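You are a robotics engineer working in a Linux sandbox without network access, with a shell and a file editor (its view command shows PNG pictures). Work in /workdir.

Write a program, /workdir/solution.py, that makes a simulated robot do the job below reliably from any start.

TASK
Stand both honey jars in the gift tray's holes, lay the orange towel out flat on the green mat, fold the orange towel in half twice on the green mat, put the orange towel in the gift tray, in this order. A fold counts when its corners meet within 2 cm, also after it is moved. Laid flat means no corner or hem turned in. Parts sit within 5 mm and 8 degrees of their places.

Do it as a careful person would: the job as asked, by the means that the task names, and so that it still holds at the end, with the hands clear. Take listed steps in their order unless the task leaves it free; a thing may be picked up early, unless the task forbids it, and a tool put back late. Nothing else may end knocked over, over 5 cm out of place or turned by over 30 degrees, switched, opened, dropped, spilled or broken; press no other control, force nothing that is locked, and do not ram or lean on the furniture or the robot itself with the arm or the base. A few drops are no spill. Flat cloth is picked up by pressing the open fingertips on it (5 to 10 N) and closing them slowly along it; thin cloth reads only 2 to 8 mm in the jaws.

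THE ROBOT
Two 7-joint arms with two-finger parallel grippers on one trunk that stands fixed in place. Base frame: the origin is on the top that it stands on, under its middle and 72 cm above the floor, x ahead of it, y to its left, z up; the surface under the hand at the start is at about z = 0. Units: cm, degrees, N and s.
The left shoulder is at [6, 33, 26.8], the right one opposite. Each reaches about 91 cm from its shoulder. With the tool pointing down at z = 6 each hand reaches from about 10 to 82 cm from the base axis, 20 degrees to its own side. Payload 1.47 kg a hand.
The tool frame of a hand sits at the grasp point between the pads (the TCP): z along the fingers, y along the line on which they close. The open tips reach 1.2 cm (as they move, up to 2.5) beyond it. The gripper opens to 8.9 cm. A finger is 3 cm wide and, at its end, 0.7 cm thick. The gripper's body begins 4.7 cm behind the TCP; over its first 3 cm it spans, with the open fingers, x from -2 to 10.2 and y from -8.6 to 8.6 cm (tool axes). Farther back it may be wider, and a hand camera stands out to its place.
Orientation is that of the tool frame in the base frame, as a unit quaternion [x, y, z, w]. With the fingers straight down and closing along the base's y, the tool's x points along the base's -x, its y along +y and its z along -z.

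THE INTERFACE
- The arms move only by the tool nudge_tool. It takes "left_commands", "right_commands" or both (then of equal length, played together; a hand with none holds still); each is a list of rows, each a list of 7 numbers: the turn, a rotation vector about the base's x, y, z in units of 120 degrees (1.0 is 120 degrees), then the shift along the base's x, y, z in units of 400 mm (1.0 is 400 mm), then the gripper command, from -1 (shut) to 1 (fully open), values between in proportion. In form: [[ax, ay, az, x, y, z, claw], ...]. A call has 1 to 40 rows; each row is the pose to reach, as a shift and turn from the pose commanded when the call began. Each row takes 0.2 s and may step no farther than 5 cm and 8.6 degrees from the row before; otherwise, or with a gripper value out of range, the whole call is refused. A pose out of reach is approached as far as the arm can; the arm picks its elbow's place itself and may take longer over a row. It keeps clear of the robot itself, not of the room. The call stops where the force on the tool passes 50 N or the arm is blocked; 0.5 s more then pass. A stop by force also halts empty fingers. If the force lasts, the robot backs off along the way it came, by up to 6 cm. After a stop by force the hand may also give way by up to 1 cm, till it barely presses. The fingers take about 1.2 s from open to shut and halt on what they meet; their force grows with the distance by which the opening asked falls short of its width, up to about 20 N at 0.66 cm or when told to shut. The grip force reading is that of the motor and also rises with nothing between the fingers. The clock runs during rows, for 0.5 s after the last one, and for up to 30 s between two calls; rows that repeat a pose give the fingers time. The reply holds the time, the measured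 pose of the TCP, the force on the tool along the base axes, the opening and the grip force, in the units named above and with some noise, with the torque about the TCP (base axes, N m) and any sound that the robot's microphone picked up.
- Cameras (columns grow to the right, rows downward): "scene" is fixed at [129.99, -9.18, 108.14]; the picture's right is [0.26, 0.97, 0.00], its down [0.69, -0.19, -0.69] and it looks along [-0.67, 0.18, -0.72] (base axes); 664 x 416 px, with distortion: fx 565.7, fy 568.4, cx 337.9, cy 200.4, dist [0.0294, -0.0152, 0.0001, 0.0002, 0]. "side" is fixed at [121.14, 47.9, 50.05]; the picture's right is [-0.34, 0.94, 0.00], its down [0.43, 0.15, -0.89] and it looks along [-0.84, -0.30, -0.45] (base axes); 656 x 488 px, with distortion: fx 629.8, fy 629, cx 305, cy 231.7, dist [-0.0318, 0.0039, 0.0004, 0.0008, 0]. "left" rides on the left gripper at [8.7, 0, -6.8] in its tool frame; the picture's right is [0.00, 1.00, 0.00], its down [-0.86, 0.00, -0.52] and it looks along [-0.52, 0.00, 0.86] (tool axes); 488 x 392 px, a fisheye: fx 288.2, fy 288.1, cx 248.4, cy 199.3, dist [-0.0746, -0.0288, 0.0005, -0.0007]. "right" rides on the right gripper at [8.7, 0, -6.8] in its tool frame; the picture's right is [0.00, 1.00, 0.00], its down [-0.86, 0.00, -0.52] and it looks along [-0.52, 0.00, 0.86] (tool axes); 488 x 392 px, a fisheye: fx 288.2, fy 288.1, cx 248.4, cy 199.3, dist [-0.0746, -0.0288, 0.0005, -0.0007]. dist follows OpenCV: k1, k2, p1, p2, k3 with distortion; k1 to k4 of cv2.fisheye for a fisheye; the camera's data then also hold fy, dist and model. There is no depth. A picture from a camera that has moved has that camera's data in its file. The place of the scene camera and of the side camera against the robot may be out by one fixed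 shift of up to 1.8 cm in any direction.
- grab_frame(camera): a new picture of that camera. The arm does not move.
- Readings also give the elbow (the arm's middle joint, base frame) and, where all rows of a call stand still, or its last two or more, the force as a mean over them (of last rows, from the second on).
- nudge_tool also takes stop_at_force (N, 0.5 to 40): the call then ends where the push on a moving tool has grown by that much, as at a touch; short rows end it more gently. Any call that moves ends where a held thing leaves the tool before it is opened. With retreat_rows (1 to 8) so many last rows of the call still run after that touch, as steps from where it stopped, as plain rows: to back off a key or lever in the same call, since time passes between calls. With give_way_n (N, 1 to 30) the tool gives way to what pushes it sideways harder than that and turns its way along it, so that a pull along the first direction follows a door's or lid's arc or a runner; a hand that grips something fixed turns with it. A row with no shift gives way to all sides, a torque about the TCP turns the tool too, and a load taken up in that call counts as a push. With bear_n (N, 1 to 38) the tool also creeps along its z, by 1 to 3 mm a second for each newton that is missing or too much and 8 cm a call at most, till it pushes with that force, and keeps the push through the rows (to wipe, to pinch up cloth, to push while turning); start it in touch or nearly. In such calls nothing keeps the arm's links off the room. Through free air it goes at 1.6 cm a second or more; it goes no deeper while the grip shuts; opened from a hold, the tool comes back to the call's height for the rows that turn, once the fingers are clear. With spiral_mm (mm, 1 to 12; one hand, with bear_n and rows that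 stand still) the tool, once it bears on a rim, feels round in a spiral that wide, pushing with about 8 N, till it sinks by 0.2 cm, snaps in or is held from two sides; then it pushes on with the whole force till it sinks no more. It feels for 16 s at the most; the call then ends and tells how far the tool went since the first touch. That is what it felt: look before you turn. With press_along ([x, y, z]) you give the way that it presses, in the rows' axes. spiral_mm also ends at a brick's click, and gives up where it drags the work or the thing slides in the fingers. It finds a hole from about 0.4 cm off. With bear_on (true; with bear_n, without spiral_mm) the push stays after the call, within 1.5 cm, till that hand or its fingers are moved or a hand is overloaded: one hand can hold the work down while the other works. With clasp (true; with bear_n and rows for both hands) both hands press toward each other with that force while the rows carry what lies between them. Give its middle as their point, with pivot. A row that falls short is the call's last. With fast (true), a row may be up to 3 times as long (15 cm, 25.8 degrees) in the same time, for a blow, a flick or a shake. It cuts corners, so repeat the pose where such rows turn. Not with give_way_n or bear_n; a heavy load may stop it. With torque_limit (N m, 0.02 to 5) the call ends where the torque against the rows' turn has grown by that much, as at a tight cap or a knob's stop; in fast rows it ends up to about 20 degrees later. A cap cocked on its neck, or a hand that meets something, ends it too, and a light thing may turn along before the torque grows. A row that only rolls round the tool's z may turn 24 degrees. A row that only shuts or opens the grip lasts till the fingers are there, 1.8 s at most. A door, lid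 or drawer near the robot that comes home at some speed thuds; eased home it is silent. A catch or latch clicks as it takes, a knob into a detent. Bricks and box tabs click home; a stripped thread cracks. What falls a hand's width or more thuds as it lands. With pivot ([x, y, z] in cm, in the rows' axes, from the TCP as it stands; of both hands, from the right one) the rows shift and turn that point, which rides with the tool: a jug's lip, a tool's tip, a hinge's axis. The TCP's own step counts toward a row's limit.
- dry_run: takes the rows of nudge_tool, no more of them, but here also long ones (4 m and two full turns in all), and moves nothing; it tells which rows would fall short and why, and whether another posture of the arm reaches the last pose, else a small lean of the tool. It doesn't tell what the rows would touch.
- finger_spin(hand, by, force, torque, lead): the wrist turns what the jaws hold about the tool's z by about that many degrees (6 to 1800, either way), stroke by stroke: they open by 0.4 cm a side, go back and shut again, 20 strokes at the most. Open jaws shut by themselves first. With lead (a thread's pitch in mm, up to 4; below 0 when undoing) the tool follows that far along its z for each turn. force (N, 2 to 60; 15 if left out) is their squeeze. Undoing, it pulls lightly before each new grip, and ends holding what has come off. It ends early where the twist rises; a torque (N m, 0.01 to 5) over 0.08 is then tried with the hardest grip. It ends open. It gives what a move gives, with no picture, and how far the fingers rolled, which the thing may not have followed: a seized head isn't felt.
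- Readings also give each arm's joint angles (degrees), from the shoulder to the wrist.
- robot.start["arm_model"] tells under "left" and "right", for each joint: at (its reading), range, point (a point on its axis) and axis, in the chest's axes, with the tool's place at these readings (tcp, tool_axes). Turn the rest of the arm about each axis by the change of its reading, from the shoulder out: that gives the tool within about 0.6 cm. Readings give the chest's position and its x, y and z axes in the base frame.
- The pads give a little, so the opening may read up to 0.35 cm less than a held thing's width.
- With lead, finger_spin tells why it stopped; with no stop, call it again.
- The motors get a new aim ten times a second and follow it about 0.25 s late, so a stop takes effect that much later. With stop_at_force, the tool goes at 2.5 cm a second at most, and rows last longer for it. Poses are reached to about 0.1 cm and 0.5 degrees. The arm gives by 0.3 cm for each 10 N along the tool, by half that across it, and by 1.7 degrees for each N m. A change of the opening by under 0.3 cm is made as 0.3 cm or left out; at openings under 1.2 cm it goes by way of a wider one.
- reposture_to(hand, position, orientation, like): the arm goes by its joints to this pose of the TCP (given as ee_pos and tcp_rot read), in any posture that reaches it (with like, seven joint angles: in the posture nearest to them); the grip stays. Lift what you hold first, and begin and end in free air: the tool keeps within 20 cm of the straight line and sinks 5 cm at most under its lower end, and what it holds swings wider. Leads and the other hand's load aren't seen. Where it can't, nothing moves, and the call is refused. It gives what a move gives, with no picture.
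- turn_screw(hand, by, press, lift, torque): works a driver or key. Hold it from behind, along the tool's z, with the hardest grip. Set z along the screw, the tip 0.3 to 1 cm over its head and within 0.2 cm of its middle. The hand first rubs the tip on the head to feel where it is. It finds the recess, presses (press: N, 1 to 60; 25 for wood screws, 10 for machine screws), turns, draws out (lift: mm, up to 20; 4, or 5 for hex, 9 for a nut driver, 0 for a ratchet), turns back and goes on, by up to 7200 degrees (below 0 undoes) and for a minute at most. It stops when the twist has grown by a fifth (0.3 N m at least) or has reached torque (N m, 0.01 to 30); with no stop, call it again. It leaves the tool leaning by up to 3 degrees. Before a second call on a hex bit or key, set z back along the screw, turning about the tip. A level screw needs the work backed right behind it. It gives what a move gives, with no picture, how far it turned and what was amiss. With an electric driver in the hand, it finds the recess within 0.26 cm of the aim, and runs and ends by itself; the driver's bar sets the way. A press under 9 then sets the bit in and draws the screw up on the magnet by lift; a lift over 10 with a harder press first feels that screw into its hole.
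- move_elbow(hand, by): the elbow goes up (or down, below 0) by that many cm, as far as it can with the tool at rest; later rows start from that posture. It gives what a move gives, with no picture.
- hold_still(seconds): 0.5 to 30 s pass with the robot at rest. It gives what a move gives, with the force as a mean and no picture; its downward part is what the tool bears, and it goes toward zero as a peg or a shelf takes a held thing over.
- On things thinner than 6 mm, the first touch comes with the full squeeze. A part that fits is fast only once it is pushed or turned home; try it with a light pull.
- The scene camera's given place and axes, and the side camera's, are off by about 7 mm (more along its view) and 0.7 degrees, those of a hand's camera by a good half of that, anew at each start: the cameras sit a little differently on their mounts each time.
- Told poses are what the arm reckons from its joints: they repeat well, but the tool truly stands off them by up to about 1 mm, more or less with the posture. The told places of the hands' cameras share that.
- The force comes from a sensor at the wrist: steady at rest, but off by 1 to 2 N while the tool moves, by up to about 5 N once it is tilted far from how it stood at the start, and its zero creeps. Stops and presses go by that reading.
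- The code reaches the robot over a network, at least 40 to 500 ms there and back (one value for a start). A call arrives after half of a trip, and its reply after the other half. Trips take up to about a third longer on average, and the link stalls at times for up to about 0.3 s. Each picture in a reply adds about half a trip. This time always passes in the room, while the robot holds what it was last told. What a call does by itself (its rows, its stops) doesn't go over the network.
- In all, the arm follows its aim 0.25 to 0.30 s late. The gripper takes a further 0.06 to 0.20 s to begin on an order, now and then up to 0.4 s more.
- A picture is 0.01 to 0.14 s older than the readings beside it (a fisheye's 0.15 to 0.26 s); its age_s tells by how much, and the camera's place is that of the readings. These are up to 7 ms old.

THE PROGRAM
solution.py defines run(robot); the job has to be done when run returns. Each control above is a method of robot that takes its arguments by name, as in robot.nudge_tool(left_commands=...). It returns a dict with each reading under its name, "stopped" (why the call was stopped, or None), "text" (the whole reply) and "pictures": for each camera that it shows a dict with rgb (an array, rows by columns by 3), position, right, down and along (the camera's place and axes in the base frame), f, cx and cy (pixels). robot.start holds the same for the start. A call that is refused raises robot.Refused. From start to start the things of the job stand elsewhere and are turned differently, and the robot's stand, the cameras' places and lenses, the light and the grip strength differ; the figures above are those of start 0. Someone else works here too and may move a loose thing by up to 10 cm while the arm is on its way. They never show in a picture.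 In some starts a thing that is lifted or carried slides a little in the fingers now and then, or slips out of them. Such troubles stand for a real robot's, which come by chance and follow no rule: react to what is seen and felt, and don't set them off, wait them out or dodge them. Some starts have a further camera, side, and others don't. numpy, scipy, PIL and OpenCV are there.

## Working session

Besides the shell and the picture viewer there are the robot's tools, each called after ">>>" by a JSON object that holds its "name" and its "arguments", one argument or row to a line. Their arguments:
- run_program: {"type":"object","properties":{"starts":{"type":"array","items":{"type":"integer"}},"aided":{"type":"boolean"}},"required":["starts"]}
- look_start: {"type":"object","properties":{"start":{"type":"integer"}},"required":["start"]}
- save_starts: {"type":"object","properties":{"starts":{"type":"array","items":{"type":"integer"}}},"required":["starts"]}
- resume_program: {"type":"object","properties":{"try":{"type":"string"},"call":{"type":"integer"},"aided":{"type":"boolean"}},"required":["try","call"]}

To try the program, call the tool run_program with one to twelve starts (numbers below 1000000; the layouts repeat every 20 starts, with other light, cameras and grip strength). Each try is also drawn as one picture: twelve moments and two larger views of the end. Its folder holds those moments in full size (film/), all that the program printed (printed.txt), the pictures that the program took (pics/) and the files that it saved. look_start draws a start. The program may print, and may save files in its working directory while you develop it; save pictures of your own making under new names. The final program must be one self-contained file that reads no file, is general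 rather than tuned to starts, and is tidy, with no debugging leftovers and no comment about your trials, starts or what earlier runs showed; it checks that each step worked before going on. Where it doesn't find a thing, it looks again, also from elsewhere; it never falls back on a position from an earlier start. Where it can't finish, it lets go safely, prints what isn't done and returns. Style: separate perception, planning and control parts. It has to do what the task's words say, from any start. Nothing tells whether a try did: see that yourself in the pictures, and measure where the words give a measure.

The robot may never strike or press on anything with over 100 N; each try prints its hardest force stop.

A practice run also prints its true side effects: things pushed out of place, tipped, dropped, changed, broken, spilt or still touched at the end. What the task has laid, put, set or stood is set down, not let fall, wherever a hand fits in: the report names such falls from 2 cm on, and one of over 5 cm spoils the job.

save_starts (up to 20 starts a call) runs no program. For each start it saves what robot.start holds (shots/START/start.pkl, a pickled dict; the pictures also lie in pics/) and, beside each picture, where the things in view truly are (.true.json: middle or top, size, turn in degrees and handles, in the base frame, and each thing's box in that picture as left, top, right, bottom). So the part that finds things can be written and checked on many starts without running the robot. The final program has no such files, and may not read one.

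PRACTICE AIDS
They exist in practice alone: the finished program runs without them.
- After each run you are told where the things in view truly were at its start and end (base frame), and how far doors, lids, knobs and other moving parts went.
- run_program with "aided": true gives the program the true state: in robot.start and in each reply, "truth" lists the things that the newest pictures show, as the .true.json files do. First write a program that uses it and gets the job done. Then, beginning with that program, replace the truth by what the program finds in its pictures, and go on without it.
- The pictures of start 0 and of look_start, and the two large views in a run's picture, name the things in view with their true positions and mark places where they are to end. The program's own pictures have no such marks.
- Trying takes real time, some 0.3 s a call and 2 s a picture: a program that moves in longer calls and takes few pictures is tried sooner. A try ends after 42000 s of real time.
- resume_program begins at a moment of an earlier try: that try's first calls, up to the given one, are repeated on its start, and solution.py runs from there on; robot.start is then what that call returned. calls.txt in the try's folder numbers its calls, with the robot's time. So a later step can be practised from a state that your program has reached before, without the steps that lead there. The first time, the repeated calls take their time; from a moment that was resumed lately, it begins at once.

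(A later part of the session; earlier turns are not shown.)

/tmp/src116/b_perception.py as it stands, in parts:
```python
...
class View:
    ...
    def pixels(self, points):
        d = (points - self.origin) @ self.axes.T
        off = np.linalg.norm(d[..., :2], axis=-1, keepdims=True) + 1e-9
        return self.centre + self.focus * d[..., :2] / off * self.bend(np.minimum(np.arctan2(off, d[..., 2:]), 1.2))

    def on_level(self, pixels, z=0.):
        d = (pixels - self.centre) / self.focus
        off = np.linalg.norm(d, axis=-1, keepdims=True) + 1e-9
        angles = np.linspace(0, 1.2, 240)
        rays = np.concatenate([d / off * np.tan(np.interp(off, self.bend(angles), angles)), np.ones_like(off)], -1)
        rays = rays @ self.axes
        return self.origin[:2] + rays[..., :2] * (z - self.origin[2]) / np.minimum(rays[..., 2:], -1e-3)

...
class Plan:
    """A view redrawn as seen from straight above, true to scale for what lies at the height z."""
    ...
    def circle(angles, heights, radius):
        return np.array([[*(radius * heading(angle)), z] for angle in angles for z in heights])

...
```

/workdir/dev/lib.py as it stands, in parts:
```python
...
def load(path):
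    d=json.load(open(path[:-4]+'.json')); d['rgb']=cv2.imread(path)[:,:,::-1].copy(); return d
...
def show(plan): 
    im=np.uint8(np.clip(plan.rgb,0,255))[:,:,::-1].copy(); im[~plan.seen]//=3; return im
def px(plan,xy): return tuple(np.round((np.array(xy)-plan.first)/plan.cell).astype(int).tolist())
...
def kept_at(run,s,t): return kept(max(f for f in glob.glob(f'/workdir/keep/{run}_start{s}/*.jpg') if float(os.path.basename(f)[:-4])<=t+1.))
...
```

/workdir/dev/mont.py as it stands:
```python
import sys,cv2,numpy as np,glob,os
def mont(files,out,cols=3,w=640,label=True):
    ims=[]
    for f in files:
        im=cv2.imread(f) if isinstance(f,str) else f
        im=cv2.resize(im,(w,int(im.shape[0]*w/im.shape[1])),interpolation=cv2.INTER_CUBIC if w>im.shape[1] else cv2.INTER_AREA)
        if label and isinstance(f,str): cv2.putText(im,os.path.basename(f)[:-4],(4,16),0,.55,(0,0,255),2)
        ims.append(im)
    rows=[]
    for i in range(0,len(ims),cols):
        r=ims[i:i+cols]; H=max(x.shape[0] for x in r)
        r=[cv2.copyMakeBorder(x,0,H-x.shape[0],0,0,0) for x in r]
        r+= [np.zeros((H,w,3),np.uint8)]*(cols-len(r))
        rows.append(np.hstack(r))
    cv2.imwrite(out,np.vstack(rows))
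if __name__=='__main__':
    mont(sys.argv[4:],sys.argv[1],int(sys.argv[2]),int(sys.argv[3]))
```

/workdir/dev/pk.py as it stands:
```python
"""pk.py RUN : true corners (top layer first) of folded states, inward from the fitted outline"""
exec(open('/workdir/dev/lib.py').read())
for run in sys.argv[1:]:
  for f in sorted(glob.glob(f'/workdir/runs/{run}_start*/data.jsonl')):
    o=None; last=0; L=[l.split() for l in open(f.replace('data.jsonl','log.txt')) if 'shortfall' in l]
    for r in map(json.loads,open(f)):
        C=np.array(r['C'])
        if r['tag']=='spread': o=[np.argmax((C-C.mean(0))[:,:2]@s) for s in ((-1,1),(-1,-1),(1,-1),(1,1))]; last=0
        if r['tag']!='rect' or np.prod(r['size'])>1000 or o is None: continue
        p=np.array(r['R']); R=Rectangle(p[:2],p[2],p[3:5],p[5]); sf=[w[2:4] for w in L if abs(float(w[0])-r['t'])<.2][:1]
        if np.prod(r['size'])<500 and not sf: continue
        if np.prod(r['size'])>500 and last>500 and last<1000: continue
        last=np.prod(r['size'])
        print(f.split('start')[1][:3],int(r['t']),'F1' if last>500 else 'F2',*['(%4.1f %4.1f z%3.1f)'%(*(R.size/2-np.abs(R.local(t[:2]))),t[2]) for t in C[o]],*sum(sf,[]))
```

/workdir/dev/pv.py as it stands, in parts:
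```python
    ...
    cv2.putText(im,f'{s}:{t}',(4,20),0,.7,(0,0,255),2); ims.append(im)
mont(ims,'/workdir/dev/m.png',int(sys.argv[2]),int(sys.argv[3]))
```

```bash
cd /workdir; grep -H "passed its limit" runs/1[01]*_start*/log.txt | cut -c1-260; ls runs/117_start169; sed -n 200,225p runs/117_start169/log.txt | cut -c1-260; python3 - <<'E'
exec(open('/workdir/dev/lib.py').read())
for f in sorted(glob.glob('/workdir/keep/117_start169/*.pkl')):
    d=pickle.load(open(f,'rb'))
    t=[t for t in d['truth'] if 'tray' in t['name']]
    if t: print(os.path.basename(f),t[0]['centre'],t[0].get('turn'))
E
```

```text
runs/100_start100/log.txt: 535.8       stop: stopped in row 3 (left hand): the force on the tool passed its limit at 54 N (the readings are from after the  l[41.4,-0.6,22.0] w8.89 r[40.7,-11.7,13.8] w6.01 goal [ 31.  -51.1  28.  180.    0.    0.    8.9] [125  
runs/100_start113/log.txt: 416.3       stop: stopped in row 1 (left hand): the force on the tool passed its limit at 52 N (the readings are from after the  l[41.4,0.7,20.9] w8.87 r[42.4,-10.1,15.9] w6.97 goal [42.4 -9.4 16.7 89.1 -0.8  3.9  7. ] [  6  -3  25 1
runs/100_start116/log.txt: 465.0      stop: stopped in row 3 (left hand): the force on the tool passed its limit at 50 N (the readings are from after the  l[22.3,17.7,33.3] w8.83 r[24.4,7.1,30.3] w6.44 goal [ 31.   51.1  28.  180.    0.    0.    8.9] [ 31.  -5
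runs/100_start116/log.txt: 467.2      stop: stopped in row 3 (right hand): the force on the tool passed its limit at 55 N (the readings are from after the l[24.7,15.1,28.4] w8.83 r[26.0,4.9,27.8] w6.44 goal [ 26.4  13.8  24.  179.3  13.1  -0.4   8.9] [ 28 -62 
runs/100_start119/log.txt: 390.6       stop: stopped in row 4 (left hand): the force on the tool passed its limit at 63 N (the readings are from after the  l[35.7,3.6,19.7] w8.88 r[36.7,-6.7,16.6] w7.41 goal [ 31.  -51.1  28.  180.    0.    0.    8.9] [ 143   
runs/100_start119/log.txt: 414.7      stop: stopped in row 1 (left hand): the force on the tool passed its limit at 91 N (the readings are from after the  l[35.8,4.1,20.3] w8.88 r[37.0,-5.5,17.3] w7.00 goal [ 31.   51.1  28.  180.    0.    0.    8.9] [ 31.  -5
runs/102_start131/log.txt: 573.2       stop: stopped in row 3 (left hand): the force on the tool passed its limit at 54 N (the readings are from after the  l[29.8,57.0,5.9] w4.32 r[50.0,-6.6,22.2] w4.03 goal [ 29.7  56.6   3.9 183.1   0.    0.    4.5] [ 106   
runs/102_start131/log.txt: 573.2   !! press_open stopped in row 3 (left hand): the force on the tool passed its limit at 54 N (the readings are from after the stop); the commanded pose is now the measured one l[29.8,57.0,5.9] w4.32 r[50.0,-6.6,22.2] w4.03 C[[3
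runs/117_start172/log.txt: 590.1       stop: stopped in row 4 (left hand): the force on the tool passed its limit at 61 N (the readings are from after the  l[26.5,13.6,2.6] w0.00 r[26.4,-8.2,2.9] w0.00 goal [ 26.4  13.8   3.  180.4   0.    0.    0. ] [ 15  -9 
calls.txt
data.jsonl
film
film.png
log.txt
pics
printed.txt
solution.py
1246.8    sides [8.6 0. ]
1246.8   shortfall 0.70 -15.07
1246.8   flaw 0.51
1246.8  !! pack the towel does not lie neatly in the tray l[32.1,52.7,22.4] w8.88 r[46.0,-6.1,22.2] w3.96 C[[28.5,44.4,0.6],[29.0,44.2,1.4],[28.6,44.0,1.2],[28.8,44.1,0.8]] o0.23 top3.9 d[1.0,0.5,0.5,0.5,0.7,0.6] m[37.9,52.4]
1249.5   let_go  l[32.0,52.6,28.5] w6.00 r[45.9,-6.2,28.2] w5.97 C[[28.5,44.4,0.6],[29.0,44.2,1.4],[28.6,44.0,1.2],[28.8,44.1,0.8]] o0.23 top3.9 d[1.0,0.5,0.5,0.5,0.7,0.6] m[37.9,52.4]
1255.0  keep_towel_in  l[31.0,51.2,27.9] w8.88 r[31.0,-51.1,28.0] w8.88 C[[28.5,44.4,0.6],[29.0,44.2,1.4],[28.6,44.0,1.2],[28.8,44.1,0.8]] o0.23 top3.9 d[1.0,0.5,0.5,0.5,0.7,0.6] m[37.9,52.4]
1255.0  note |
1272.8     locate_tray 
1276.0    locate_heap [37.5 52.4]
1291.0    gather  l[37.4,52.4,5.0] w1.08 r[31.0,-51.2,28.0] w8.88 C[[28.7,44.4,0.7],[30.4,45.3,1.3],[29.3,44.6,1.0],[29.4,44.8,0.8]] o0.20 top5.1 d[2.0,1.3,0.3,0.8,0.7,1.2] m[37.8,52.2]
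1306.5    tip [40.4 27.7] [-0.2  1. ] l[35.8,37.0,29.0] w1.08 r[28.8,8.0,27.5] w8.88 C[[32.4,38.9,2.8],[31.4,36.3,17.6],[31.6,32.0,0.1],[39.1,37.5,0.2]] o0.15 top28.4 d[15.1,18.0,9.3,7.3,7.5,19.1] m[38.2,36.5]
1323.1     let_go  l[35.8,-20.9,10.4] w5.97 r[31.0,-51.1,27.9] w8.88 C[[27.6,-5.9,0.6],[31.4,-20.1,0.1],[37.8,-5.3,0.1],[35.7,9.8,0.1]] o0.38 top4.6 d[14.7,16.1,15.2,17.7,10.2,30.2] m[38.2,-8.3]
1326.6     tip [36.8 12.7] [ 0.2 -1. ] l[28.8,6.0,27.4] w8.88 r[31.1,-51.2,28.0] w8.88 C[[27.6,-5.9,0.6],[31.4,-20.1,0.1],[37.8,-5.3,0.1],[35.7,9.8,0.1]] o0.38 top4.6 d[14.7,16.1,15.2,17.7,10.2,30.2] m[38.2,-8.3]
1340.5     gather  l[37.3,10.3,4.4] w0.45 r[31.1,-51.2,28.0] w8.88 C[[27.4,-5.8,0.7],[31.4,-20.1,0.1],[37.5,-4.4,0.1],[35.2,9.8,2.7]] o0.38 top4.7 d[14.9,16.8,14.6,17.6,10.2,30.3] m[38.1,-7.3]
1340.5    trail 
1353.5    tip [30.  11.6] [0.1 1. ] l[35.8,37.0,29.0] w0.45 r[28.8,8.0,27.5] w8.88 C[[33.3,33.5,0.1],[32.2,13.0,0.1],[34.4,41.9,2.4],[33.6,37.0,27.2]] o0.30 top28.3 d[20.5,29.1,25.3,27.3,8.8,36.2] m[33.2,31.2]
1356.0    tip [30.2 11.6] [0.1 1. ] l[35.8,37.0,29.0] w0.45 r[28.9,8.0,27.4] w8.88 C[[33.3,33.5,0.1],[32.2,13.0,0.1],[34.4,41.9,2.4],[33.6,37.0,27.2]] o0.30 top28.3 d[20.5,29.1,25.3,27.3,8.8,36.2] m[33.2,31.2]
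1374.5    gather  l[35.8,37.0,29.0] w0.45 r[30.3,14.1,4.4] w0.33 C[[33.1,33.4,0.1],[31.4,14.1,0.9],[37.1,40.8,1.9],[33.6,37.0,27.2]] o0.32 top28.3 d[19.4,27.3,25.8,27.3,8.6,34.9] m[33.8,30.1]
1384.3    stretch 43.28 l[50.8,33.3,32.5] w0.45 r[50.9,-10.1,32.5] w0.39 C[[45.5,5.0,11.0],[52.1,-9.9,28.9],[55.2,19.9,8.8],[48.7,33.3,30.8]] o0.37 top32.6 d[24.2,36.1,26.6,34.7,17.9,43.4] m[51.0,12.3]
1391.2    stripes 52
1394.8    let_go  l[25.3,33.2,9.5] w4.05 r[25.0,-10.0,3.2] w0.33 C[[36.8,4.4,0.1],[25.9,-9.9,0.1],[49.2,20.0,0.6],[22.7,31.8,0.1]] o0.64 top3.4 d[18.0,37.9,29.0,30.8,19.9,41.8] m[28.6,11.2]
1397.5    tip [49.2 20.2] [-1.  -0.2] l[36.9,19.5,27.4] w8.88 r[25.0,-10.0,3.3] w0.33 C[[36.8,4.4,0.1],[25.9,-9.9,0.1],[49.2,20.0,0.6],[22.7,31.8,0.1]] o0.64 top3.4 d[18.0,37.9,29.0,30.8,19.9,41.8] m[28.6,11.2]
1416.6        stop: stopped in row 4 (left hand): the held thing left the tool; the commanded pose is now the measured one l[46.8,19.6,4.2] w0.09 r[25.0,-10.0,3.3] w0.33 goal [ 46.9  19.5   4.6 100.2   0.2   0.    0. ] [ 15  12   3 137  -2  31 -60]
1417.5    !! gather the fingers are empty l[46.9,19.5,4.6] w0.09 r[25.0,-10.0,3.3] w0.33 C[[36.7,4.4,0.1],[25.9,-9.9,0.1],[49.0,19.4,0.1],[23.0,31.6,0.1]] o0.66 top3.4 d[17.9,37.3,28.7,30.5,19.4,41.6] m[29.0,10.9]
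1421.5    let_go  l[46.9,19.6,9.1] w3.96 r[25.0,-10.0,3.3] w0.33 C[[36.7,4.4,0.1],[25.9,-9.9,0.1],[49.1,19.5,0.1],[23.0,31.6,0.1]] o0.66 top3.4 d[17.9,37.5,28.8,30.5,19.5,41.6] m[29.0,10.9]
1426.0    tip [49.1 19.7] [-1.  -0.2] l[36.8,19.6,27.4] w8.88 r[25.0,-10.0,3.3] w0.33 C[[36.7,4.4,0.1],[25.9,-9.9,0.1],[49.1,19.5,0.1],[23.0,31.6,0.1]] o0.66 top3.4 d[17.9,37.5,28.8,30.5,19.5,41.6] m[29.0,10.9]Traceback (most recent call last):
  File "<stdin>", line 5, in <module>
KeyError: 'centre'
```

```bash
cd /workdir; python3 - <<'E'
exec(open('/workdir/dev/lib.py').read())
last=None
for f in sorted(glob.glob('/workdir/keep/117_start169/*.pkl')):
    d=pickle.load(open(f,'rb'))
    t=[t for t in d['truth'] if t['name'].endswith('tray')]
    if t and str(t[0].get('centre',t[0].get('top')))!=last: last=str(t[0].get('centre',t[0].get('top'))); print(os.path.basename(f),{k:v for k,v in t[0].items() if k in('centre','top','turn')})
E
sed -n 226,250p runs/117_start169/log.txt | cut -c1-200; cat dev/s.py
```

```text
0041.4.pkl {'top': [37.5, 53.0, 0.5]}
1540.1.pkl {'top': [37.1, 53.8, 0.5]}
1445.8    gather  l[46.1,19.0,4.3] w0.33 r[25.0,-10.0,3.3] w0.36 C[[36.7,4.3,0.1],[25.9,-9.8,0.1],[46.8,19.8,0.7],[24.5,31.5,0.1]] o0.65 top3.4 d[17.8,36.2,25.2,29.8,18.5,41.3] m[29.8,10.9]
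1454.0    stretch 35.55 l[30.0,32.5,36.5] w0.33 r[30.0,-3.2,36.4] w0.33 C[[25.5,-7.4,9.7],[31.2,-2.6,32.9],[28.3,32.5,32.2],[27.8,32.0,8.7]] o0.21 top36.6 d[24.4,35.2,23.5,39.5,45.9,42.4] m[28.3,14.1]
1454.0   take_long_hem 35.55
1463.4   let_go  l[57.2,32.4,9.2] w3.96 r[57.3,-3.2,3.3] w0.33 C[[30.8,-7.1,0.8],[58.4,-2.7,-0.3],[55.4,32.9,-6.6],[33.7,29.8,0.1]] o0.88 top3.4 d[28.0,36.3,22.9,37.0,47.5,40.8] m[46.2,13.9]
1466.8   rectangle R([46.4 14.1] 0.6 [31.5 42.3] -1.0)
1477.4   let_go  l[34.1,30.0,2.6] w0.00 r[57.3,-3.1,9.4] w4.05 C[[30.8,-7.1,0.8],[54.2,-5.7,-4.7],[54.4,33.7,-6.4],[33.8,29.8,0.0]] o0.79 top1.6 d[24.1,39.4,21.9,37.0,47.7,41.2] m[45.7,13.8]
1489.5   stroke  l[21.6,30.4,8.8] w0.00 r[21.1,-1.4,8.5] w0.00 C[[18.1,-6.4,0.7],[49.6,-6.8,0.1],[49.4,35.7,0.1],[20.6,30.4,0.1]] o0.97 top2.1 d[31.5,42.5,29.3,36.9,52.5,47.2] m[34.0,14.6]
1493.9   rectangle R([33.9 14.8] -0.9 [31.5 43. ] 1.2)
1493.9   flaw 2.74
1510.3    stroke  l[20.2,38.3,8.8] w0.00 r[19.7,5.8,2.6] w0.00 C[[17.8,-4.5,0.6],[48.4,-5.0,0.1],[49.2,37.5,0.1],[21.1,31.9,0.1]] o0.95 top1.6 d[30.6,42.5,28.7,36.6,52.4,45.9] m[33.4,16.6]
1511.5   smooth_corner 
1516.6   rectangle R([33.4 16.6] -0.8 [30.9 43.2] -0.0)
1516.6   flaw 2.78
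1533.8    stroke  l[20.4,40.2,8.9] w0.00 r[19.3,7.8,2.6] w0.00 C[[18.8,1.3,2.1],[46.4,-0.1,0.1],[48.8,41.9,0.1],[20.3,38.0,0.1]] o0.91 top2.6 d[27.7,42.1,28.8,36.8,50.5,46.2] m[32.4,21.9]
1535.0   smooth_corner 
1540.1   rectangle R([32.4 21.9] -3.5 [30.7 43. ] 0.8)
1540.1  !! spread the towel does not lie flat l[26.4,16.7,37.4] w8.88 r[31.0,-51.2,28.0] w8.88 C[[16.2,1.4,0.4],[46.4,-0.2,0.1],[48.6,41.9,0.1],[20.3,37.7,0.1]] o0.94 top1.6 d[30.2,42.2,28.6,36.5,51.9
1545.7  free_hands  l[31.0,51.2,28.0] w8.88 r[30.9,-51.1,28.0] w8.88 C[[16.2,1.4,0.4],[46.4,-0.2,0.1],[48.6,41.9,0.1],[20.3,37.7,0.1]] o0.94 top1.6 d[30.2,42.2,28.6,36.5,51.9,46.0] m[32.2,21.7]
1545.7  END l[31.0,51.2,28.0] w8.88 r[30.9,-51.1,28.0] w8.88 C[[16.2,1.4,0.4],[46.4,-0.2,0.1],[48.6,41.9,0.1],[20.3,37.7,0.1]] o0.94 top1.6 d[30.2,42.2,28.6,36.5,51.9,46.0] m[32.2,21.7] cpu 18
"""compact digest of the logs of a run: s.py 031 [start...]"""
import re,sys,glob,json,numpy as np
fs=sorted(glob.glob(f'/workdir/runs/{sys.argv[1]}_start*/log.txt'),key=lambda f:int(f.split('start')[-1].split('/')[0]))
for f in fs:
    s=f.split('start')[-1].split('/')[0]
    if sys.argv[2:] and s not in sys.argv[2:]: continue
    out=[]; R=[json.loads(l) for l in open(f.replace('log.txt','data.jsonl'))]; rects=iter([r for r in R if r['tag']=='rect'])
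    for l in open(f):
        w=l.split()
        if len(w)<2: continue
        m=re.search(r'C(\[\[.*?\]\]) o([\d.]+) top([-\d.]+)',l); C=np.array(json.loads(m.group(1))) if m else None
        H={h:(np.array(json.loads(p)),float(x)) for h,p,x in re.findall(r'([lr])(\[[-\d.,]+\]) w(-?[\d.]+)',l)}
        k=w[1]; at='@'+w[0].split('.')[0]
        if k=='note': out.append(' '.join(w[2:]).replace('|','\n   '))
        if k=='tip' and C is not None:
            tip=np.array(re.findall(r'-?\d+\.?\d*',l.split('tip')[1])[:2],float); t='t%.0f'%np.linalg.norm(C[:,:2]-tip,axis=1).min()
            if not out or not re.fullmatch(r't\d+',out[-1]): out.append(t)
        if k in('gather','scoop'): out.append(('w' if k=='gather' else 'scoop')+'/'.join('%d'%(100*h[1]+.5) for h in H.values() if h[0][2]<7.5 and h[1]<3))
        if k=='stretch': out.append('S%.0f'%float(w[2]))
        if k=='shortfall': out.pop(); out.append('sf(%s,%s)'%tuple('%.1f'%float(x) for x in w[2:4]))
        if k in('press_open','take_spine','press_out','slide_packet') and C is not None: out.append(k[:2]+'%.1f'%max(np.linalg.norm(a-b) for a in C for b in C))
        if k=='sides': out.append('<'+','.join(re.findall(r'-?\d+\.?\d*',l.split('sides')[1]))+'>')
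        if k=='lift_middle' and w[2]!='True': out.append('UNEVEN'+at)
        if k=='rectangle':
            r=next(rects); t=''
            if r['C']:
                c=np.array(r['C']); d=lambda i,j:np.linalg.norm(c[i]-c[j]); a=np.prod(r['size'])
                t=' o%.2f'%r['open'] if a>1000 else ' F1=%.1f,%.1f'%(d(1,2),d(0,3)) if a>500 else ' F2=%.1f'%max(d(i,j) for i in range(4) for j in range(4))
            out.append('[%.1fx%.1f f%.1f%s%s]'%(*r['R'][3:5],r['flaw'],t,at))
        if k=='!!': out.append('!!'+w[2]+':'+' '.join(l.split(w[2],1)[1].split(' l[')[0].split(';')[0].split()[-4:])+at)
        if k=='stop:' and 'left the tool' not in l: out.append('stop('+' '.join(l.split(' l[')[0].split(';')[0].split()[-3:])+')'+at)
        if k in('trail','smooth_corner','keep_towel_in'): out.append({'trail':'tr','smooth_corner':'iron','keep_towel_in':'keep'}[k])
        if k=='reposture' and float(w[0])>20: out.append('R'+w[2][0])
        if k=='square_up': out.append('sq'+l.split(')')[0].split()[-1])
        if k in('spread','pack','right_jar'): out.append(k.upper())
        if k=='END': out.append('END'+at+('' if C is None else ' %.1f z%.0f'%(max(np.linalg.norm(a-b) for a in C for b in C),C[:,2].min())))
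        if 'Error' in l or 'Setback:' in l: out.append(l.strip()[:150])
    print(s+':',*out)
```

```bash
cd /workdir; python3 dev/pk.py 117 | cut -c1-150
```

```text
160 420 F1 ( 0.2  0.5 z0.3) ( 0.1 -0.0 z0.1) (-0.2  0.3 z0.7) ( 0.6  0.0 z1.3)
160 547 F2 ( 0.0  1.1 z0.8) ( 0.5  0.0 z0.6) ( 0.5  0.1 z0.3) ( 0.7  0.4 z0.1) 1.22 0.17
160 610 F2 (-0.3  1.1 z1.4) (-0.1  0.2 z1.1) (-0.1  0.3 z0.8) ( 0.1  0.5 z0.6) 1.11 -0.09
160 610 F2 (-0.0  1.2 z1.4) ( 0.2  0.3 z1.1) ( 0.2  0.4 z0.8) ( 0.4  0.5 z0.6) 1.11 -0.09
160 634 F2 (-0.3  0.8 z1.3) (-0.1  0.2 z1.0) (-0.1  0.2 z0.8) ( 0.1  0.5 z0.6) 0.97 0.27
160 634 F2 (-0.0  0.9 z1.3) ( 0.2  0.3 z1.0) ( 0.2  0.3 z0.8) ( 0.4  0.6 z0.6) 0.97 0.27
162 488 F1 ( 0.1  0.5 z0.3) (-0.1 -0.2 z0.1) (-0.1  0.4 z0.8) ( 0.5  0.2 z1.3)
162 1204 F1 ( 0.8  0.3 z0.9) ( 0.1  0.0 z0.9) (-0.0 -0.0 z0.2) (-0.0  0.3 z0.4)
162 1833 F1 ( 0.0  0.1 z0.6) (-0.1  0.1 z0.1) ( 0.0  0.1 z0.1) ( 0.5  0.7 z1.5)
162 1966 F2 ( 0.4  0.5 z1.4) ( 0.7 -0.0 z0.6) ( 0.7  0.2 z0.4) ( 0.9  0.6 z0.2) 0.64 0.72
162 2038 F2 ( 0.1  0.8 z2.1) (-0.0  0.0 z1.3) (-0.2  0.2 z1.1) (-0.2  0.7 z0.9) 1.10 0.40
162 2038 F2 ( 0.4  1.0 z2.1) ( 0.3  0.2 z1.3) ( 0.1  0.3 z1.1) ( 0.1  0.8 z0.9) 1.10 0.40
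162 2067 F2 ( 0.2  0.7 z1.9) ( 0.0  0.0 z1.1) (-0.2  0.1 z1.1) (-0.1  0.6 z0.8) 0.88 0.65
162 2067 F2 ( 0.3  0.9 z1.9) ( 0.2  0.2 z1.1) (-0.0  0.3 z1.1) ( 0.0  0.8 z0.8) 0.88 0.65
165 430 F1 ( 0.2  0.5 z0.3) (-0.0 -0.1 z0.1) ( 0.1  0.3 z0.8) ( 1.1  0.2 z1.3)
165 635 F2 ( 0.0  1.5 z0.5) ( 1.0 -0.2 z0.5) ( 1.3 -0.2 z0.3) ( 0.5  0.9 z0.1) 1.51 1.06
165 704 F2 (-0.4  1.1 z1.3) ( 0.1 -0.2 z1.1) ( 0.3 -0.2 z0.9) (-0.6  0.9 z0.6) 1.21 1.30
165 704 F2 (-0.1  1.3 z1.3) ( 0.5  0.0 z1.1) ( 0.7  0.0 z0.9) (-0.2  1.1 z0.6) 1.21 1.30
165 734 F2 (-0.1  0.3 z1.3) ( 0.1 -0.0 z1.0) ( 0.3  0.1 z0.8) (-0.6  1.2 z0.6) 0.47 1.18
165 734 F2 (-0.0  0.4 z1.3) ( 0.1  0.1 z1.0) ( 0.3  0.2 z0.8) (-0.5  1.4 z0.6) 0.47 1.18
167 452 F1 ( 0.9  0.2 z0.5) ( 0.1 -0.3 z0.5) ( 0.2  0.1 z0.7) ( 0.3  0.1 z0.9)
167 573 F2 ( 0.2  0.5 z1.0) ( 0.1 -0.1 z0.8) (-0.1  0.1 z0.4) (-0.0  0.5 z0.1) 0.56 1.04
167 643 F2 (-0.4  0.7 z1.5) (-0.5  0.2 z1.4) (-0.7  0.4 z0.9) (-0.6  0.7 z0.6) 0.74 0.73
167 643 F2 (-0.2  0.8 z1.5) (-0.2  0.3 z1.4) (-0.5  0.5 z0.9) (-0.4  0.8 z0.6) 0.74 0.73
167 666 F2 (-0.4  0.5 z1.5) (-0.5  0.1 z1.3) (-0.7  0.3 z0.9) (-0.6  0.7 z0.6) 0.44 0.77
167 666 F2 (-0.2  0.6 z1.5) (-0.2  0.2 z1.3) (-0.4  0.4 z0.9) (-0.4  0.8 z0.6) 0.44 0.77
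167 688 F2 (-0.4  0.5 z1.4) (-0.6  0.2 z1.2) (-0.7  0.7 z0.9) (-0.7  1.1 z0.6) 1.21 1.54
167 688 F2 (-0.2  0.7 z1.4) (-0.3  0.4 z1.2) (-0.5  0.8 z0.9) (-0.4  1.2 z0.6) 1.21 1.54
167 1035 F1 ( 0.0 -0.0 z0.7) ( 0.6  0.4 z0.1) ( 0.4  0.1 z0.1) ( 0.2  0.2 z1.0)
168 441 F1 ( 0.3  0.4 z0.3) ( 0.1  0.1 z0.1) ( 0.0  0.2 z0.2) ( 0.5 -0.1 z0.7)
168 562 F2 ( 0.1  1.0 z0.6) ( 0.8 -0.1 z0.4) ( 0.8  0.2 z0.3) ( 1.0  0.5 z0.1) 1.09 0.34
168 622 F2 (-0.2  0.6 z1.1) ( 0.2 -0.1 z0.9) ( 0.2  0.1 z0.8) ( 0.4  0.2 z0.6) 0.85 0.03
168 622 F2 (-0.0  0.8 z1.1) ( 0.3 -0.0 z0.9) ( 0.4  0.2 z0.8) ( 0.6  0.3 z0.6) 0.85 0.03
169 1012 F1 ( 0.4  0.6 z0.3) (-0.0 -0.0 z0.2) ( 0.4  0.3 z0.3) ( 0.4  0.0 z0.5)
169 1138 F2 ( 0.2  1.0 z0.7) ( 0.5 -0.1 z0.7) ( 0.7  0.2 z0.3) ( 0.7  0.5 z0.2) 1.11 0.37
169 1198 F2 ( 0.0  1.0 z1.7) (-0.0  0.2 z1.7) ( 0.2  0.4 z0.7) (-0.1  0.6 z0.7) 1.06 0.25
169 1198 F2 ( 0.3  0.9 z1.7) ( 0.2  0.1 z1.7) ( 0.5  0.3 z0.7) ( 0.2  0.6 z0.7) 1.06 0.25
169 1222 F2 (-0.1  0.8 z1.5) (-0.3  0.1 z1.4) (-0.1  0.3 z0.8) (-0.3  0.6 z0.6) 0.87 0.35
169 1222 F2 ( 0.2  0.8 z1.5) ( 0.0  0.1 z1.4) ( 0.2  0.3 z0.8) (-0.0  0.6 z0.6) 0.87 0.35
169 1246 F2 (-0.1  0.4 z1.4) (-0.5  0.2 z1.2) (-0.3  0.3 z0.8) (-0.5  0.6 z0.6) 0.59 0.66
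169 1246 F2 ( 0.3  0.3 z1.4) (-0.1  0.2 z1.2) ( 0.1  0.3 z0.8) (-0.2  0.6 z0.6) 0.59 0.66
172 713 F1 ( 0.4  0.6 z1.5) ( 0.6  0.6 z0.1) ( 0.2 -0.2 z0.2) ( 0.7  0.6 z1.5)
172 842 F2 ( 0.0  1.8 z1.4) ( 1.8 -0.1 z0.3) ( 1.3  0.1 z0.2) ( 1.6  0.5 z0.1) 1.55 0.21
172 917 F2 (-0.2  1.4 z2.0) ( 0.8 -0.2 z0.9) ( 0.4 -0.2 z0.7) ( 0.5  0.2 z0.6) 1.34 -0.37
172 917 F2 ( 0.1  1.5 z2.0) ( 1.2 -0.1 z0.9) ( 0.8 -0.1 z0.7) ( 0.9  0.3 z0.6) 1.34 -0.37
172 944 F2 (-0.3  0.8 z1.9) ( 0.5 -0.1 z0.9) ( 0.1 -0.1 z0.7) ( 0.4  0.3 z0.6) 0.77 0.02
172 944 F2 (-0.1  0.9 z1.9) ( 0.8 -0.0 z0.9) ( 0.4 -0.0 z0.7) ( 0.6  0.4 z0.6) 0.77 0.02
173 787 F1 (-0.1 -0.1 z0.7) ( 0.3  0.0 z0.1) ( 0.5  0.1 z0.4) ( 0.4  0.3 z1.7)
173 1285 F1 ( 0.1  0.2 z1.0) ( 0.0  0.1 z0.1) ( 0.2  0.1 z0.1) ( 0.7  0.6 z1.7)
173 1472 F2 (-0.1  1.6 z0.9) ( 1.5 -0.4 z0.2) ( 1.0 -0.3 z0.1) ( 0.5  2.0 z0.1) 1.79 2.07
173 1495 F2 (-0.0  1.6 z0.9) ( 1.7 -0.5 z0.2) ( 1.1 -0.2 z0.1) ( 0.5  1.9 z0.1) 1.79 2.16
173 1824 F1 ( 0.0  0.0 z1.3) ( 0.2  0.1 z0.1) ( 0.4  0.1 z0.1) ( 0.6  0.3 z1.5)
173 1946 F2 (-0.0  0.8 z1.4) ( 1.0 -0.1 z0.3) ( 0.5  0.1 z0.3) ( 0.4  0.8 z0.1) 0.82 1.10
173 2006 F2 (-0.0  0.5 z1.9) ( 0.7 -0.1 z0.8) ( 0.2 -0.0 z0.8) ( 0.2  0.5 z0.6) 0.75 0.75
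173 2006 F2 ( 0.0  0.8 z1.9) ( 0.7  0.1 z0.8) ( 0.2  0.2 z0.8) ( 0.2  0.7 z0.6) 0.75 0.75
175 406 F1 ( 0.8  0.7 z1.8) ( 0.2  0.2 z0.1) ( 0.1  0.1 z0.8) ( 0.9  0.1 z1.3)
175 1657 F1 ( 0.1  0.1 z1.1) ( 0.1  0.2 z0.1) ( 0.3  0.0 z0.1) ( 0.4  0.3 z0.8)
175 1781 F2 ( 0.7  0.4 z1.4) ( 0.9 -0.2 z0.3) (-0.1  0.2 z0.2) ( 0.2  0.7 z0.1) 0.51 0.80
175 1849 F2 ( 0.1  0.4 z1.8) (-0.4 -0.0 z0.7) (-1.3  0.7 z0.7) (-1.2  1.3 z0.6) 0.66 1.04
175 1849 F2 ( 0.4  0.6 z1.8) (-0.0  0.2 z0.7) (-1.0  0.9 z0.7) (-0.9  1.5 z0.6) 0.66 1.04
175 1874 F2 ( 0.0  0.2 z1.6) (-0.4  0.0 z0.7) (-1.2  0.7 z0.7) (-1.2  1.3 z0.6) 0.48 1.17
175 1874 F2 ( 0.3  0.4 z1.6) (-0.1  0.2 z0.7) (-0.9  0.9 z0.7) (-0.9  1.5 z0.6) 0.48 1.17
176 448 F1 ( 0.4  0.1 z0.5) ( 0.2 -0.2 z0.3) ( 0.4  0.5 z0.7) ( 0.1  0.0 z0.9)
176 713 F2 ( 0.3  1.4 z0.8) ( 0.6  0.1 z0.9) ( 1.1  0.4 z0.1) ( 0.6  0.8 z0.1) 1.32 0.63
176 778 F2 (-0.0  1.1 z1.4) ( 0.2 -0.0 z1.4) ( 0.6  0.3 z0.6) ( 0.2  0.8 z0.6) 1.14 0.45
176 778 F2 ( 0.1  1.2 z1.4) ( 0.3  0.1 z1.4) ( 0.7  0.4 z0.6) ( 0.3  0.9 z0.6) 1.14 0.45
176 802 F2 ( 0.1  0.7 z1.4) ( 0.2 -0.0 z1.3) ( 0.5  0.3 z0.6) ( 0.1  0.8 z0.6) 0.69 0.60
176 802 F2 ( 0.1  0.8 z1.4) ( 0.2  0.1 z1.3) ( 0.5  0.4 z0.6) ( 0.1  0.9 z0.6) 0.69 0.60
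177 414 F1 ( 1.5  1.2 z1.6) ( 0.3  0.0 z0.2) ( 0.8  0.6 z1.5) ( 0.7  0.1 z1.9)
177 536 F2 ( 0.2  0.8 z1.8) ( 0.1  0.1 z0.7) ( 0.2  0.2 z0.4) (-0.1  0.7 z0.1) 0.57 0.99
177 597 F2 (-0.0  0.8 z2.3) (-0.4 -0.1 z1.2) (-0.5  0.0 z0.8) (-0.8  0.6 z0.6) 0.67 0.67
177 597 F2 ( 0.1  0.9 z2.3) (-0.2  0.1 z1.2) (-0.3  0.2 z0.8) (-0.7  0.8 z0.6) 0.67 0.67
179 923 F1 ( 0.8  0.8 z1.6) ( 0.1  0.0 z0.2) (-0.0  0.1 z0.2) ( 0.5  0.2 z1.0)
179 1047 F2 ( 0.4  1.3 z1.8) ( 0.5 -0.0 z0.7) ( 0.6  0.2 z0.4) ( 0.6  0.5 z0.1) 1.42 0.16
179 1109 F2 ( 0.0  1.2 z2.3) (-0.2  0.1 z1.4) (-0.0  0.2 z0.9) (-0.1  0.5 z0.6) 1.60 0.30
179 1109 F2 ( 0.3  1.4 z2.3) ( 0.1  0.3 z1.4) ( 0.2  0.4 z0.9) ( 0.1  0.7 z0.6) 1.60 0.30
179 1133 F2 (-0.1  0.9 z2.2) (-0.4  0.1 z1.3) (-0.3  0.2 z1.0) (-0.3  0.5 z0.6) 1.13 0.29
179 1133 F2 ( 0.1  1.1 z2.2) (-0.2  0.3 z1.3) (-0.0  0.4 z1.0) (-0.0  0.7 z0.6) 1.13 0.29
179 1157 F2 ( 0.0  0.7 z2.4) (-0.3  0.1 z1.2) (-0.2  0.2 z1.0) (-0.3  0.6 z0.6) 1.23 0.44
179 1157 F2 ( 0.3  0.9 z2.4) (-0.1  0.3 z1.2) ( 0.0  0.4 z1.0) (-0.0  0.8 z0.6) 1.23 0.44
179 1680 F1 ( 0.0  0.1 z0.6) (-0.1  0.3 z0.1) ( 0.4  0.2 z0.5) ( 0.2  0.3 z0.7)
179 1927 F2 ( 0.2  0.3 z0.9) ( 1.0 -0.1 z0.6) (-0.1  0.1 z0.2) ( 0.3  0.4 z0.1) 0.62 0.26
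179 1990 F2 ( 0.2 -0.1 z1.2) ( 0.4 -0.3 z1.1) (-0.8 -0.1 z0.6) (-0.1  0.3 z0.6) 0.23 0.14
179 1990 F2 ( 0.3  0.0 z1.2) ( 0.5 -0.2 z1.1) (-0.7  0.0 z0.6) ( 0.0  0.4 z0.6) 0.23 0.14
```

```bash
cd /workdir; cat > dev/ub.py <<'E'
"""ub.py RUN : heights of the top corners at spread, F1, after unbending, F2"""
exec(open('/workdir/dev/lib.py').read())
for run in sys.argv[1:]:
  for f in sorted(glob.glob(f'/workdir/runs/{run}_start*/data.jsonl')):
    o=None; out=[]
    for r in map(json.loads,open(f)):
        C=np.array(r['C'])
        if r['tag']=='spread':
            o=[np.argmax((C-C.mean(0))[:,:2]@s) for s in ((-1,1),(-1,-1),(1,-1),(1,1))]; cyc=r['cycle']
            out.append('\n%s %4d flat %s'%(f.split('start')[1][:3],r['t'],C[o,2].tolist()))
        if r['tag']=='rect' and o is not None and r['cycle']==cyc and np.prod(r['size'])<1000:
            s=('F1 %s'%C[o,2][[0,3]].tolist()) if np.prod(r['size'])>500 else 'F2 %.1f'%(C[o[0],2]-C[o,2].min())
            if s!=out[-1]: out.append(s)
    print(*out,end='')
E
python3 dev/ub.py 114 117
```

```text
140  438 flat [0.1, 0.1, 0.1, 0.1] F1 [0.3, 0.7] F1 [0.4, 0.6] F2 0.5 F2 0.9 F2 1.0
141  377 flat [0.1, 0.1, 0.1, 0.6] F1 [0.6, 1.3] F1 [0.5, 1.3] F2 0.8 F2 0.2
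143  367 flat [0.1, 0.1, 0.1, 0.1] F1 [1.0, 0.5] F1 [0.4, 0.5] F2 0.7 F2 0.9 F2 1.1 F2 1.0
144  397 flat [0.1, 0.8, 0.1, 0.1] F1 [0.7, 0.5] F1 [0.4, 0.3] F2 0.8 F2 0.7
146  319 flat [0.7, 0.1, 0.7, 0.2] F1 [1.0, 0.7] F1 [0.5, 0.4] F2 0.5 F2 0.4 
146  903 flat [0.4, 0.1, 0.1, 0.2] F1 [0.9, 0.4] F1 [0.8, 0.4] F2 1.0 F2 0.8 F2 1.0 F2 1.2 F2 1.1
149  392 flat [0.1, 0.1, 0.1, 0.4] F1 [0.4, 1.3] F1 [0.3, 1.0] F1 [0.1, 1.0] F1 [0.1, 1.1] F1 [0.2, 1.2] F1 [0.1, 1.2] F1 [0.2, 0.8]
150  443 flat [0.1, 0.7, 0.1, 0.7] F1 [0.3, 1.5] F1 [0.5, 1.3] F2 0.6 F2 0.8 F2 0.9 F2 1.0
151  369 flat [0.1, 0.7, 0.1, 0.1] F1 [0.3, 1.8] F1 [0.3, 0.9] F2 0.9 F2 1.0 F2 0.9
154  345 flat [0.1, 0.2, 0.1, 0.2] F1 [0.3, 1.1] F2 0.6 F2 0.7
158  385 flat [0.2, 0.3, 0.1, 1.0] F1 [0.3, 1.2] F1 [0.4, 1.1] F2 0.6 F2 0.5 F2 0.6 F2 1.3 F2 1.2
160  367 flat [0.1, 0.1, 0.1, 0.7] F1 [0.3, 1.3] F1 [0.3, 1.4] F2 0.5 F2 0.7 F2 0.8 F2 0.7
162  432 flat [0.1, 0.1, 0.1, 0.5] F1 [0.3, 1.3] F1 [0.4, 0.9] F1 [0.2, 1.4] F1 [0.2, 1.2] F1 [0.3, 1.2] F1 [0.2, 1.1] F1 [0.3, 1.1] 
162 1144 flat [0.6, 0.1, 0.1, 0.1] F1 [0.9, 0.4] F1 [0.9, 0.6] F1 [0.8, 0.6] F1 [0.9, 0.8] F2 0.5 
162 1775 flat [0.1, 1.5, 0.5, 0.8] F1 [0.6, 1.5] F1 [0.6, 0.3] F2 1.0 F2 1.2 F2 1.1
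165  373 flat [0.1, 0.1, 0.1, 0.9] F1 [0.3, 1.3] F1 [0.2, 1.2] F1 [0.2, 1.3] F1 [0.3, 1.3] F2 0.3 F2 0.4 F2 0.7
167  398 flat [0.1, 0.1, 0.1, 0.1] F1 [0.5, 0.9] F1 [0.4, 0.8] F2 0.9 F2 0.8 
167  983 flat [0.4, 0.5, 0.1, 0.8] F1 [0.7, 1.0] F1 [0.4, 0.6] F2 0.4
168  392 flat [0.1, 0.1, 0.1, 0.1] F1 [0.3, 0.7] F1 [0.2, 0.6] F2 0.7 F2 0.5
169  957 flat [0.1, 0.1, 0.1, 0.1] F1 [0.3, 0.5] F2 0.7 F2 0.5 F2 1.0 F2 0.9 F2 0.8
172  654 flat [0.3, 1.0, 0.1, 1.3] F1 [1.5, 1.5] F1 [0.6, 0.7] F2 1.3 F2 1.4 F2 1.3
173  737 flat [0.1, 1.1, 0.1, 1.4] F1 [0.7, 1.7] F1 [0.5, 0.4] F1 [0.7, 0.3] F1 [0.8, 0.3] F2 0.7 
173 1236 flat [0.1, 1.2, 0.3, 1.4] F1 [1.0, 1.7] F1 [0.8, 1.5] F1 [1.0, 1.5] F1 [1.1, 1.4] F1 [1.1, 1.5] F2 1.0 F2 0.8 
173 1773 flat [0.2, 1.0, 0.4, 1.3] F1 [1.3, 1.5] F1 [1.1, 1.4] F2 1.5 F2 1.3
175  343 flat [1.2, 0.8, 0.1, 0.5] F1 [1.8, 1.3] F1 [1.0, 1.0] F1 [0.9, 1.0] F1 [0.8, 1.1] F1 [0.9, 1.0] F1 [0.7, 0.9] F1 [0.8, 1.0] 
175 1597 flat [0.9, 0.6, 0.1, 0.5] F1 [1.1, 0.8] F1 [0.7, 0.7] F2 1.1 F2 1.3 F2 1.2 F2 1.0
176  394 flat [0.1, 0.5, 0.1, 0.6] F1 [0.5, 0.9] F1 [0.3, 1.0] F1 [0.2, 0.7] F1 [0.3, 0.9] F1 [0.2, 0.9] F1 [0.3, 0.9] F1 [0.4, 0.9] F2 0.5 F2 0.7 F2 0.8
177  361 flat [1.2, 0.3, 0.1, 0.3] F1 [1.6, 1.9] F1 [1.1, 1.1] F2 1.6 F2 1.7
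179  872 flat [1.3, 0.3, 0.1, 0.4] F1 [1.6, 1.0] F1 [0.8, 0.9] F2 1.5 F2 1.7 F2 1.6 F2 1.8 
```

```bash
cd /workdir; cat dev/pv.py; python3 - <<'E'
exec(open('/workdir/dev/lib.py').read())
ims=[]
for s,t in ((175,1874),(177,597),(172,944),(165,734),(179,1157),(169,1246)):
    d=kept_at('117',s,t); c=d['C'].mean(0)
    p=Plan(d['view'],c[:2]+[9,7],14.,1.1,.06); im=show(p)
    for k,q in enumerate(d['C']):
        cv2.circle(im,px(p,d['view'].on_level(d['view'].pixels(q),1.1)),2,(255,0,0),-1)
    cv2.putText(im,str(s),(5,20),0,.6,(0,0,0),2); ims.append(im)
cv2.imwrite('dev/m.png',np.vstack([np.hstack(ims[:3]),np.hstack(ims[3:])]))
E
```

```text
"""pv.py RUN cols w reach start:time[:x:y | :corner] ... : plan views (x right, y down) of the picture taken last before that time; reach 0 = raw"""
exec(open('/workdir/dev/lib.py').read())
ims=[]; reach=float(sys.argv[4])
for a in sys.argv[5:]:
    s,t,*xy=a.split(':'); run=sys.argv[1]
    if '_' in s: run,s=s.split('_')
    d=kept_at(run,s,float(t)); v=d['view']; C=d['C']
    if reach:
        c=np.array(xy,float) if len(xy)==2 else C[int(xy[0]),:2] if xy else v.origin[:2]
        p=Plan(v,c,reach,.3,reach/200); im=show(p)
        for i,q in enumerate([] if C is None else C): cv2.circle(im,px(p,q[:2]),3,(255,0,0),-1)
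    else: im=v.picture['rgb'][:,:,::-1].copy()
    cv2.putText(im,f'{s}:{t}',(4,20),0,.7,(0,0,255),2); ims.append(im)
mont(ims,'/workdir/dev/m.png',int(sys.argv[2]),int(sys.argv[3]))
```

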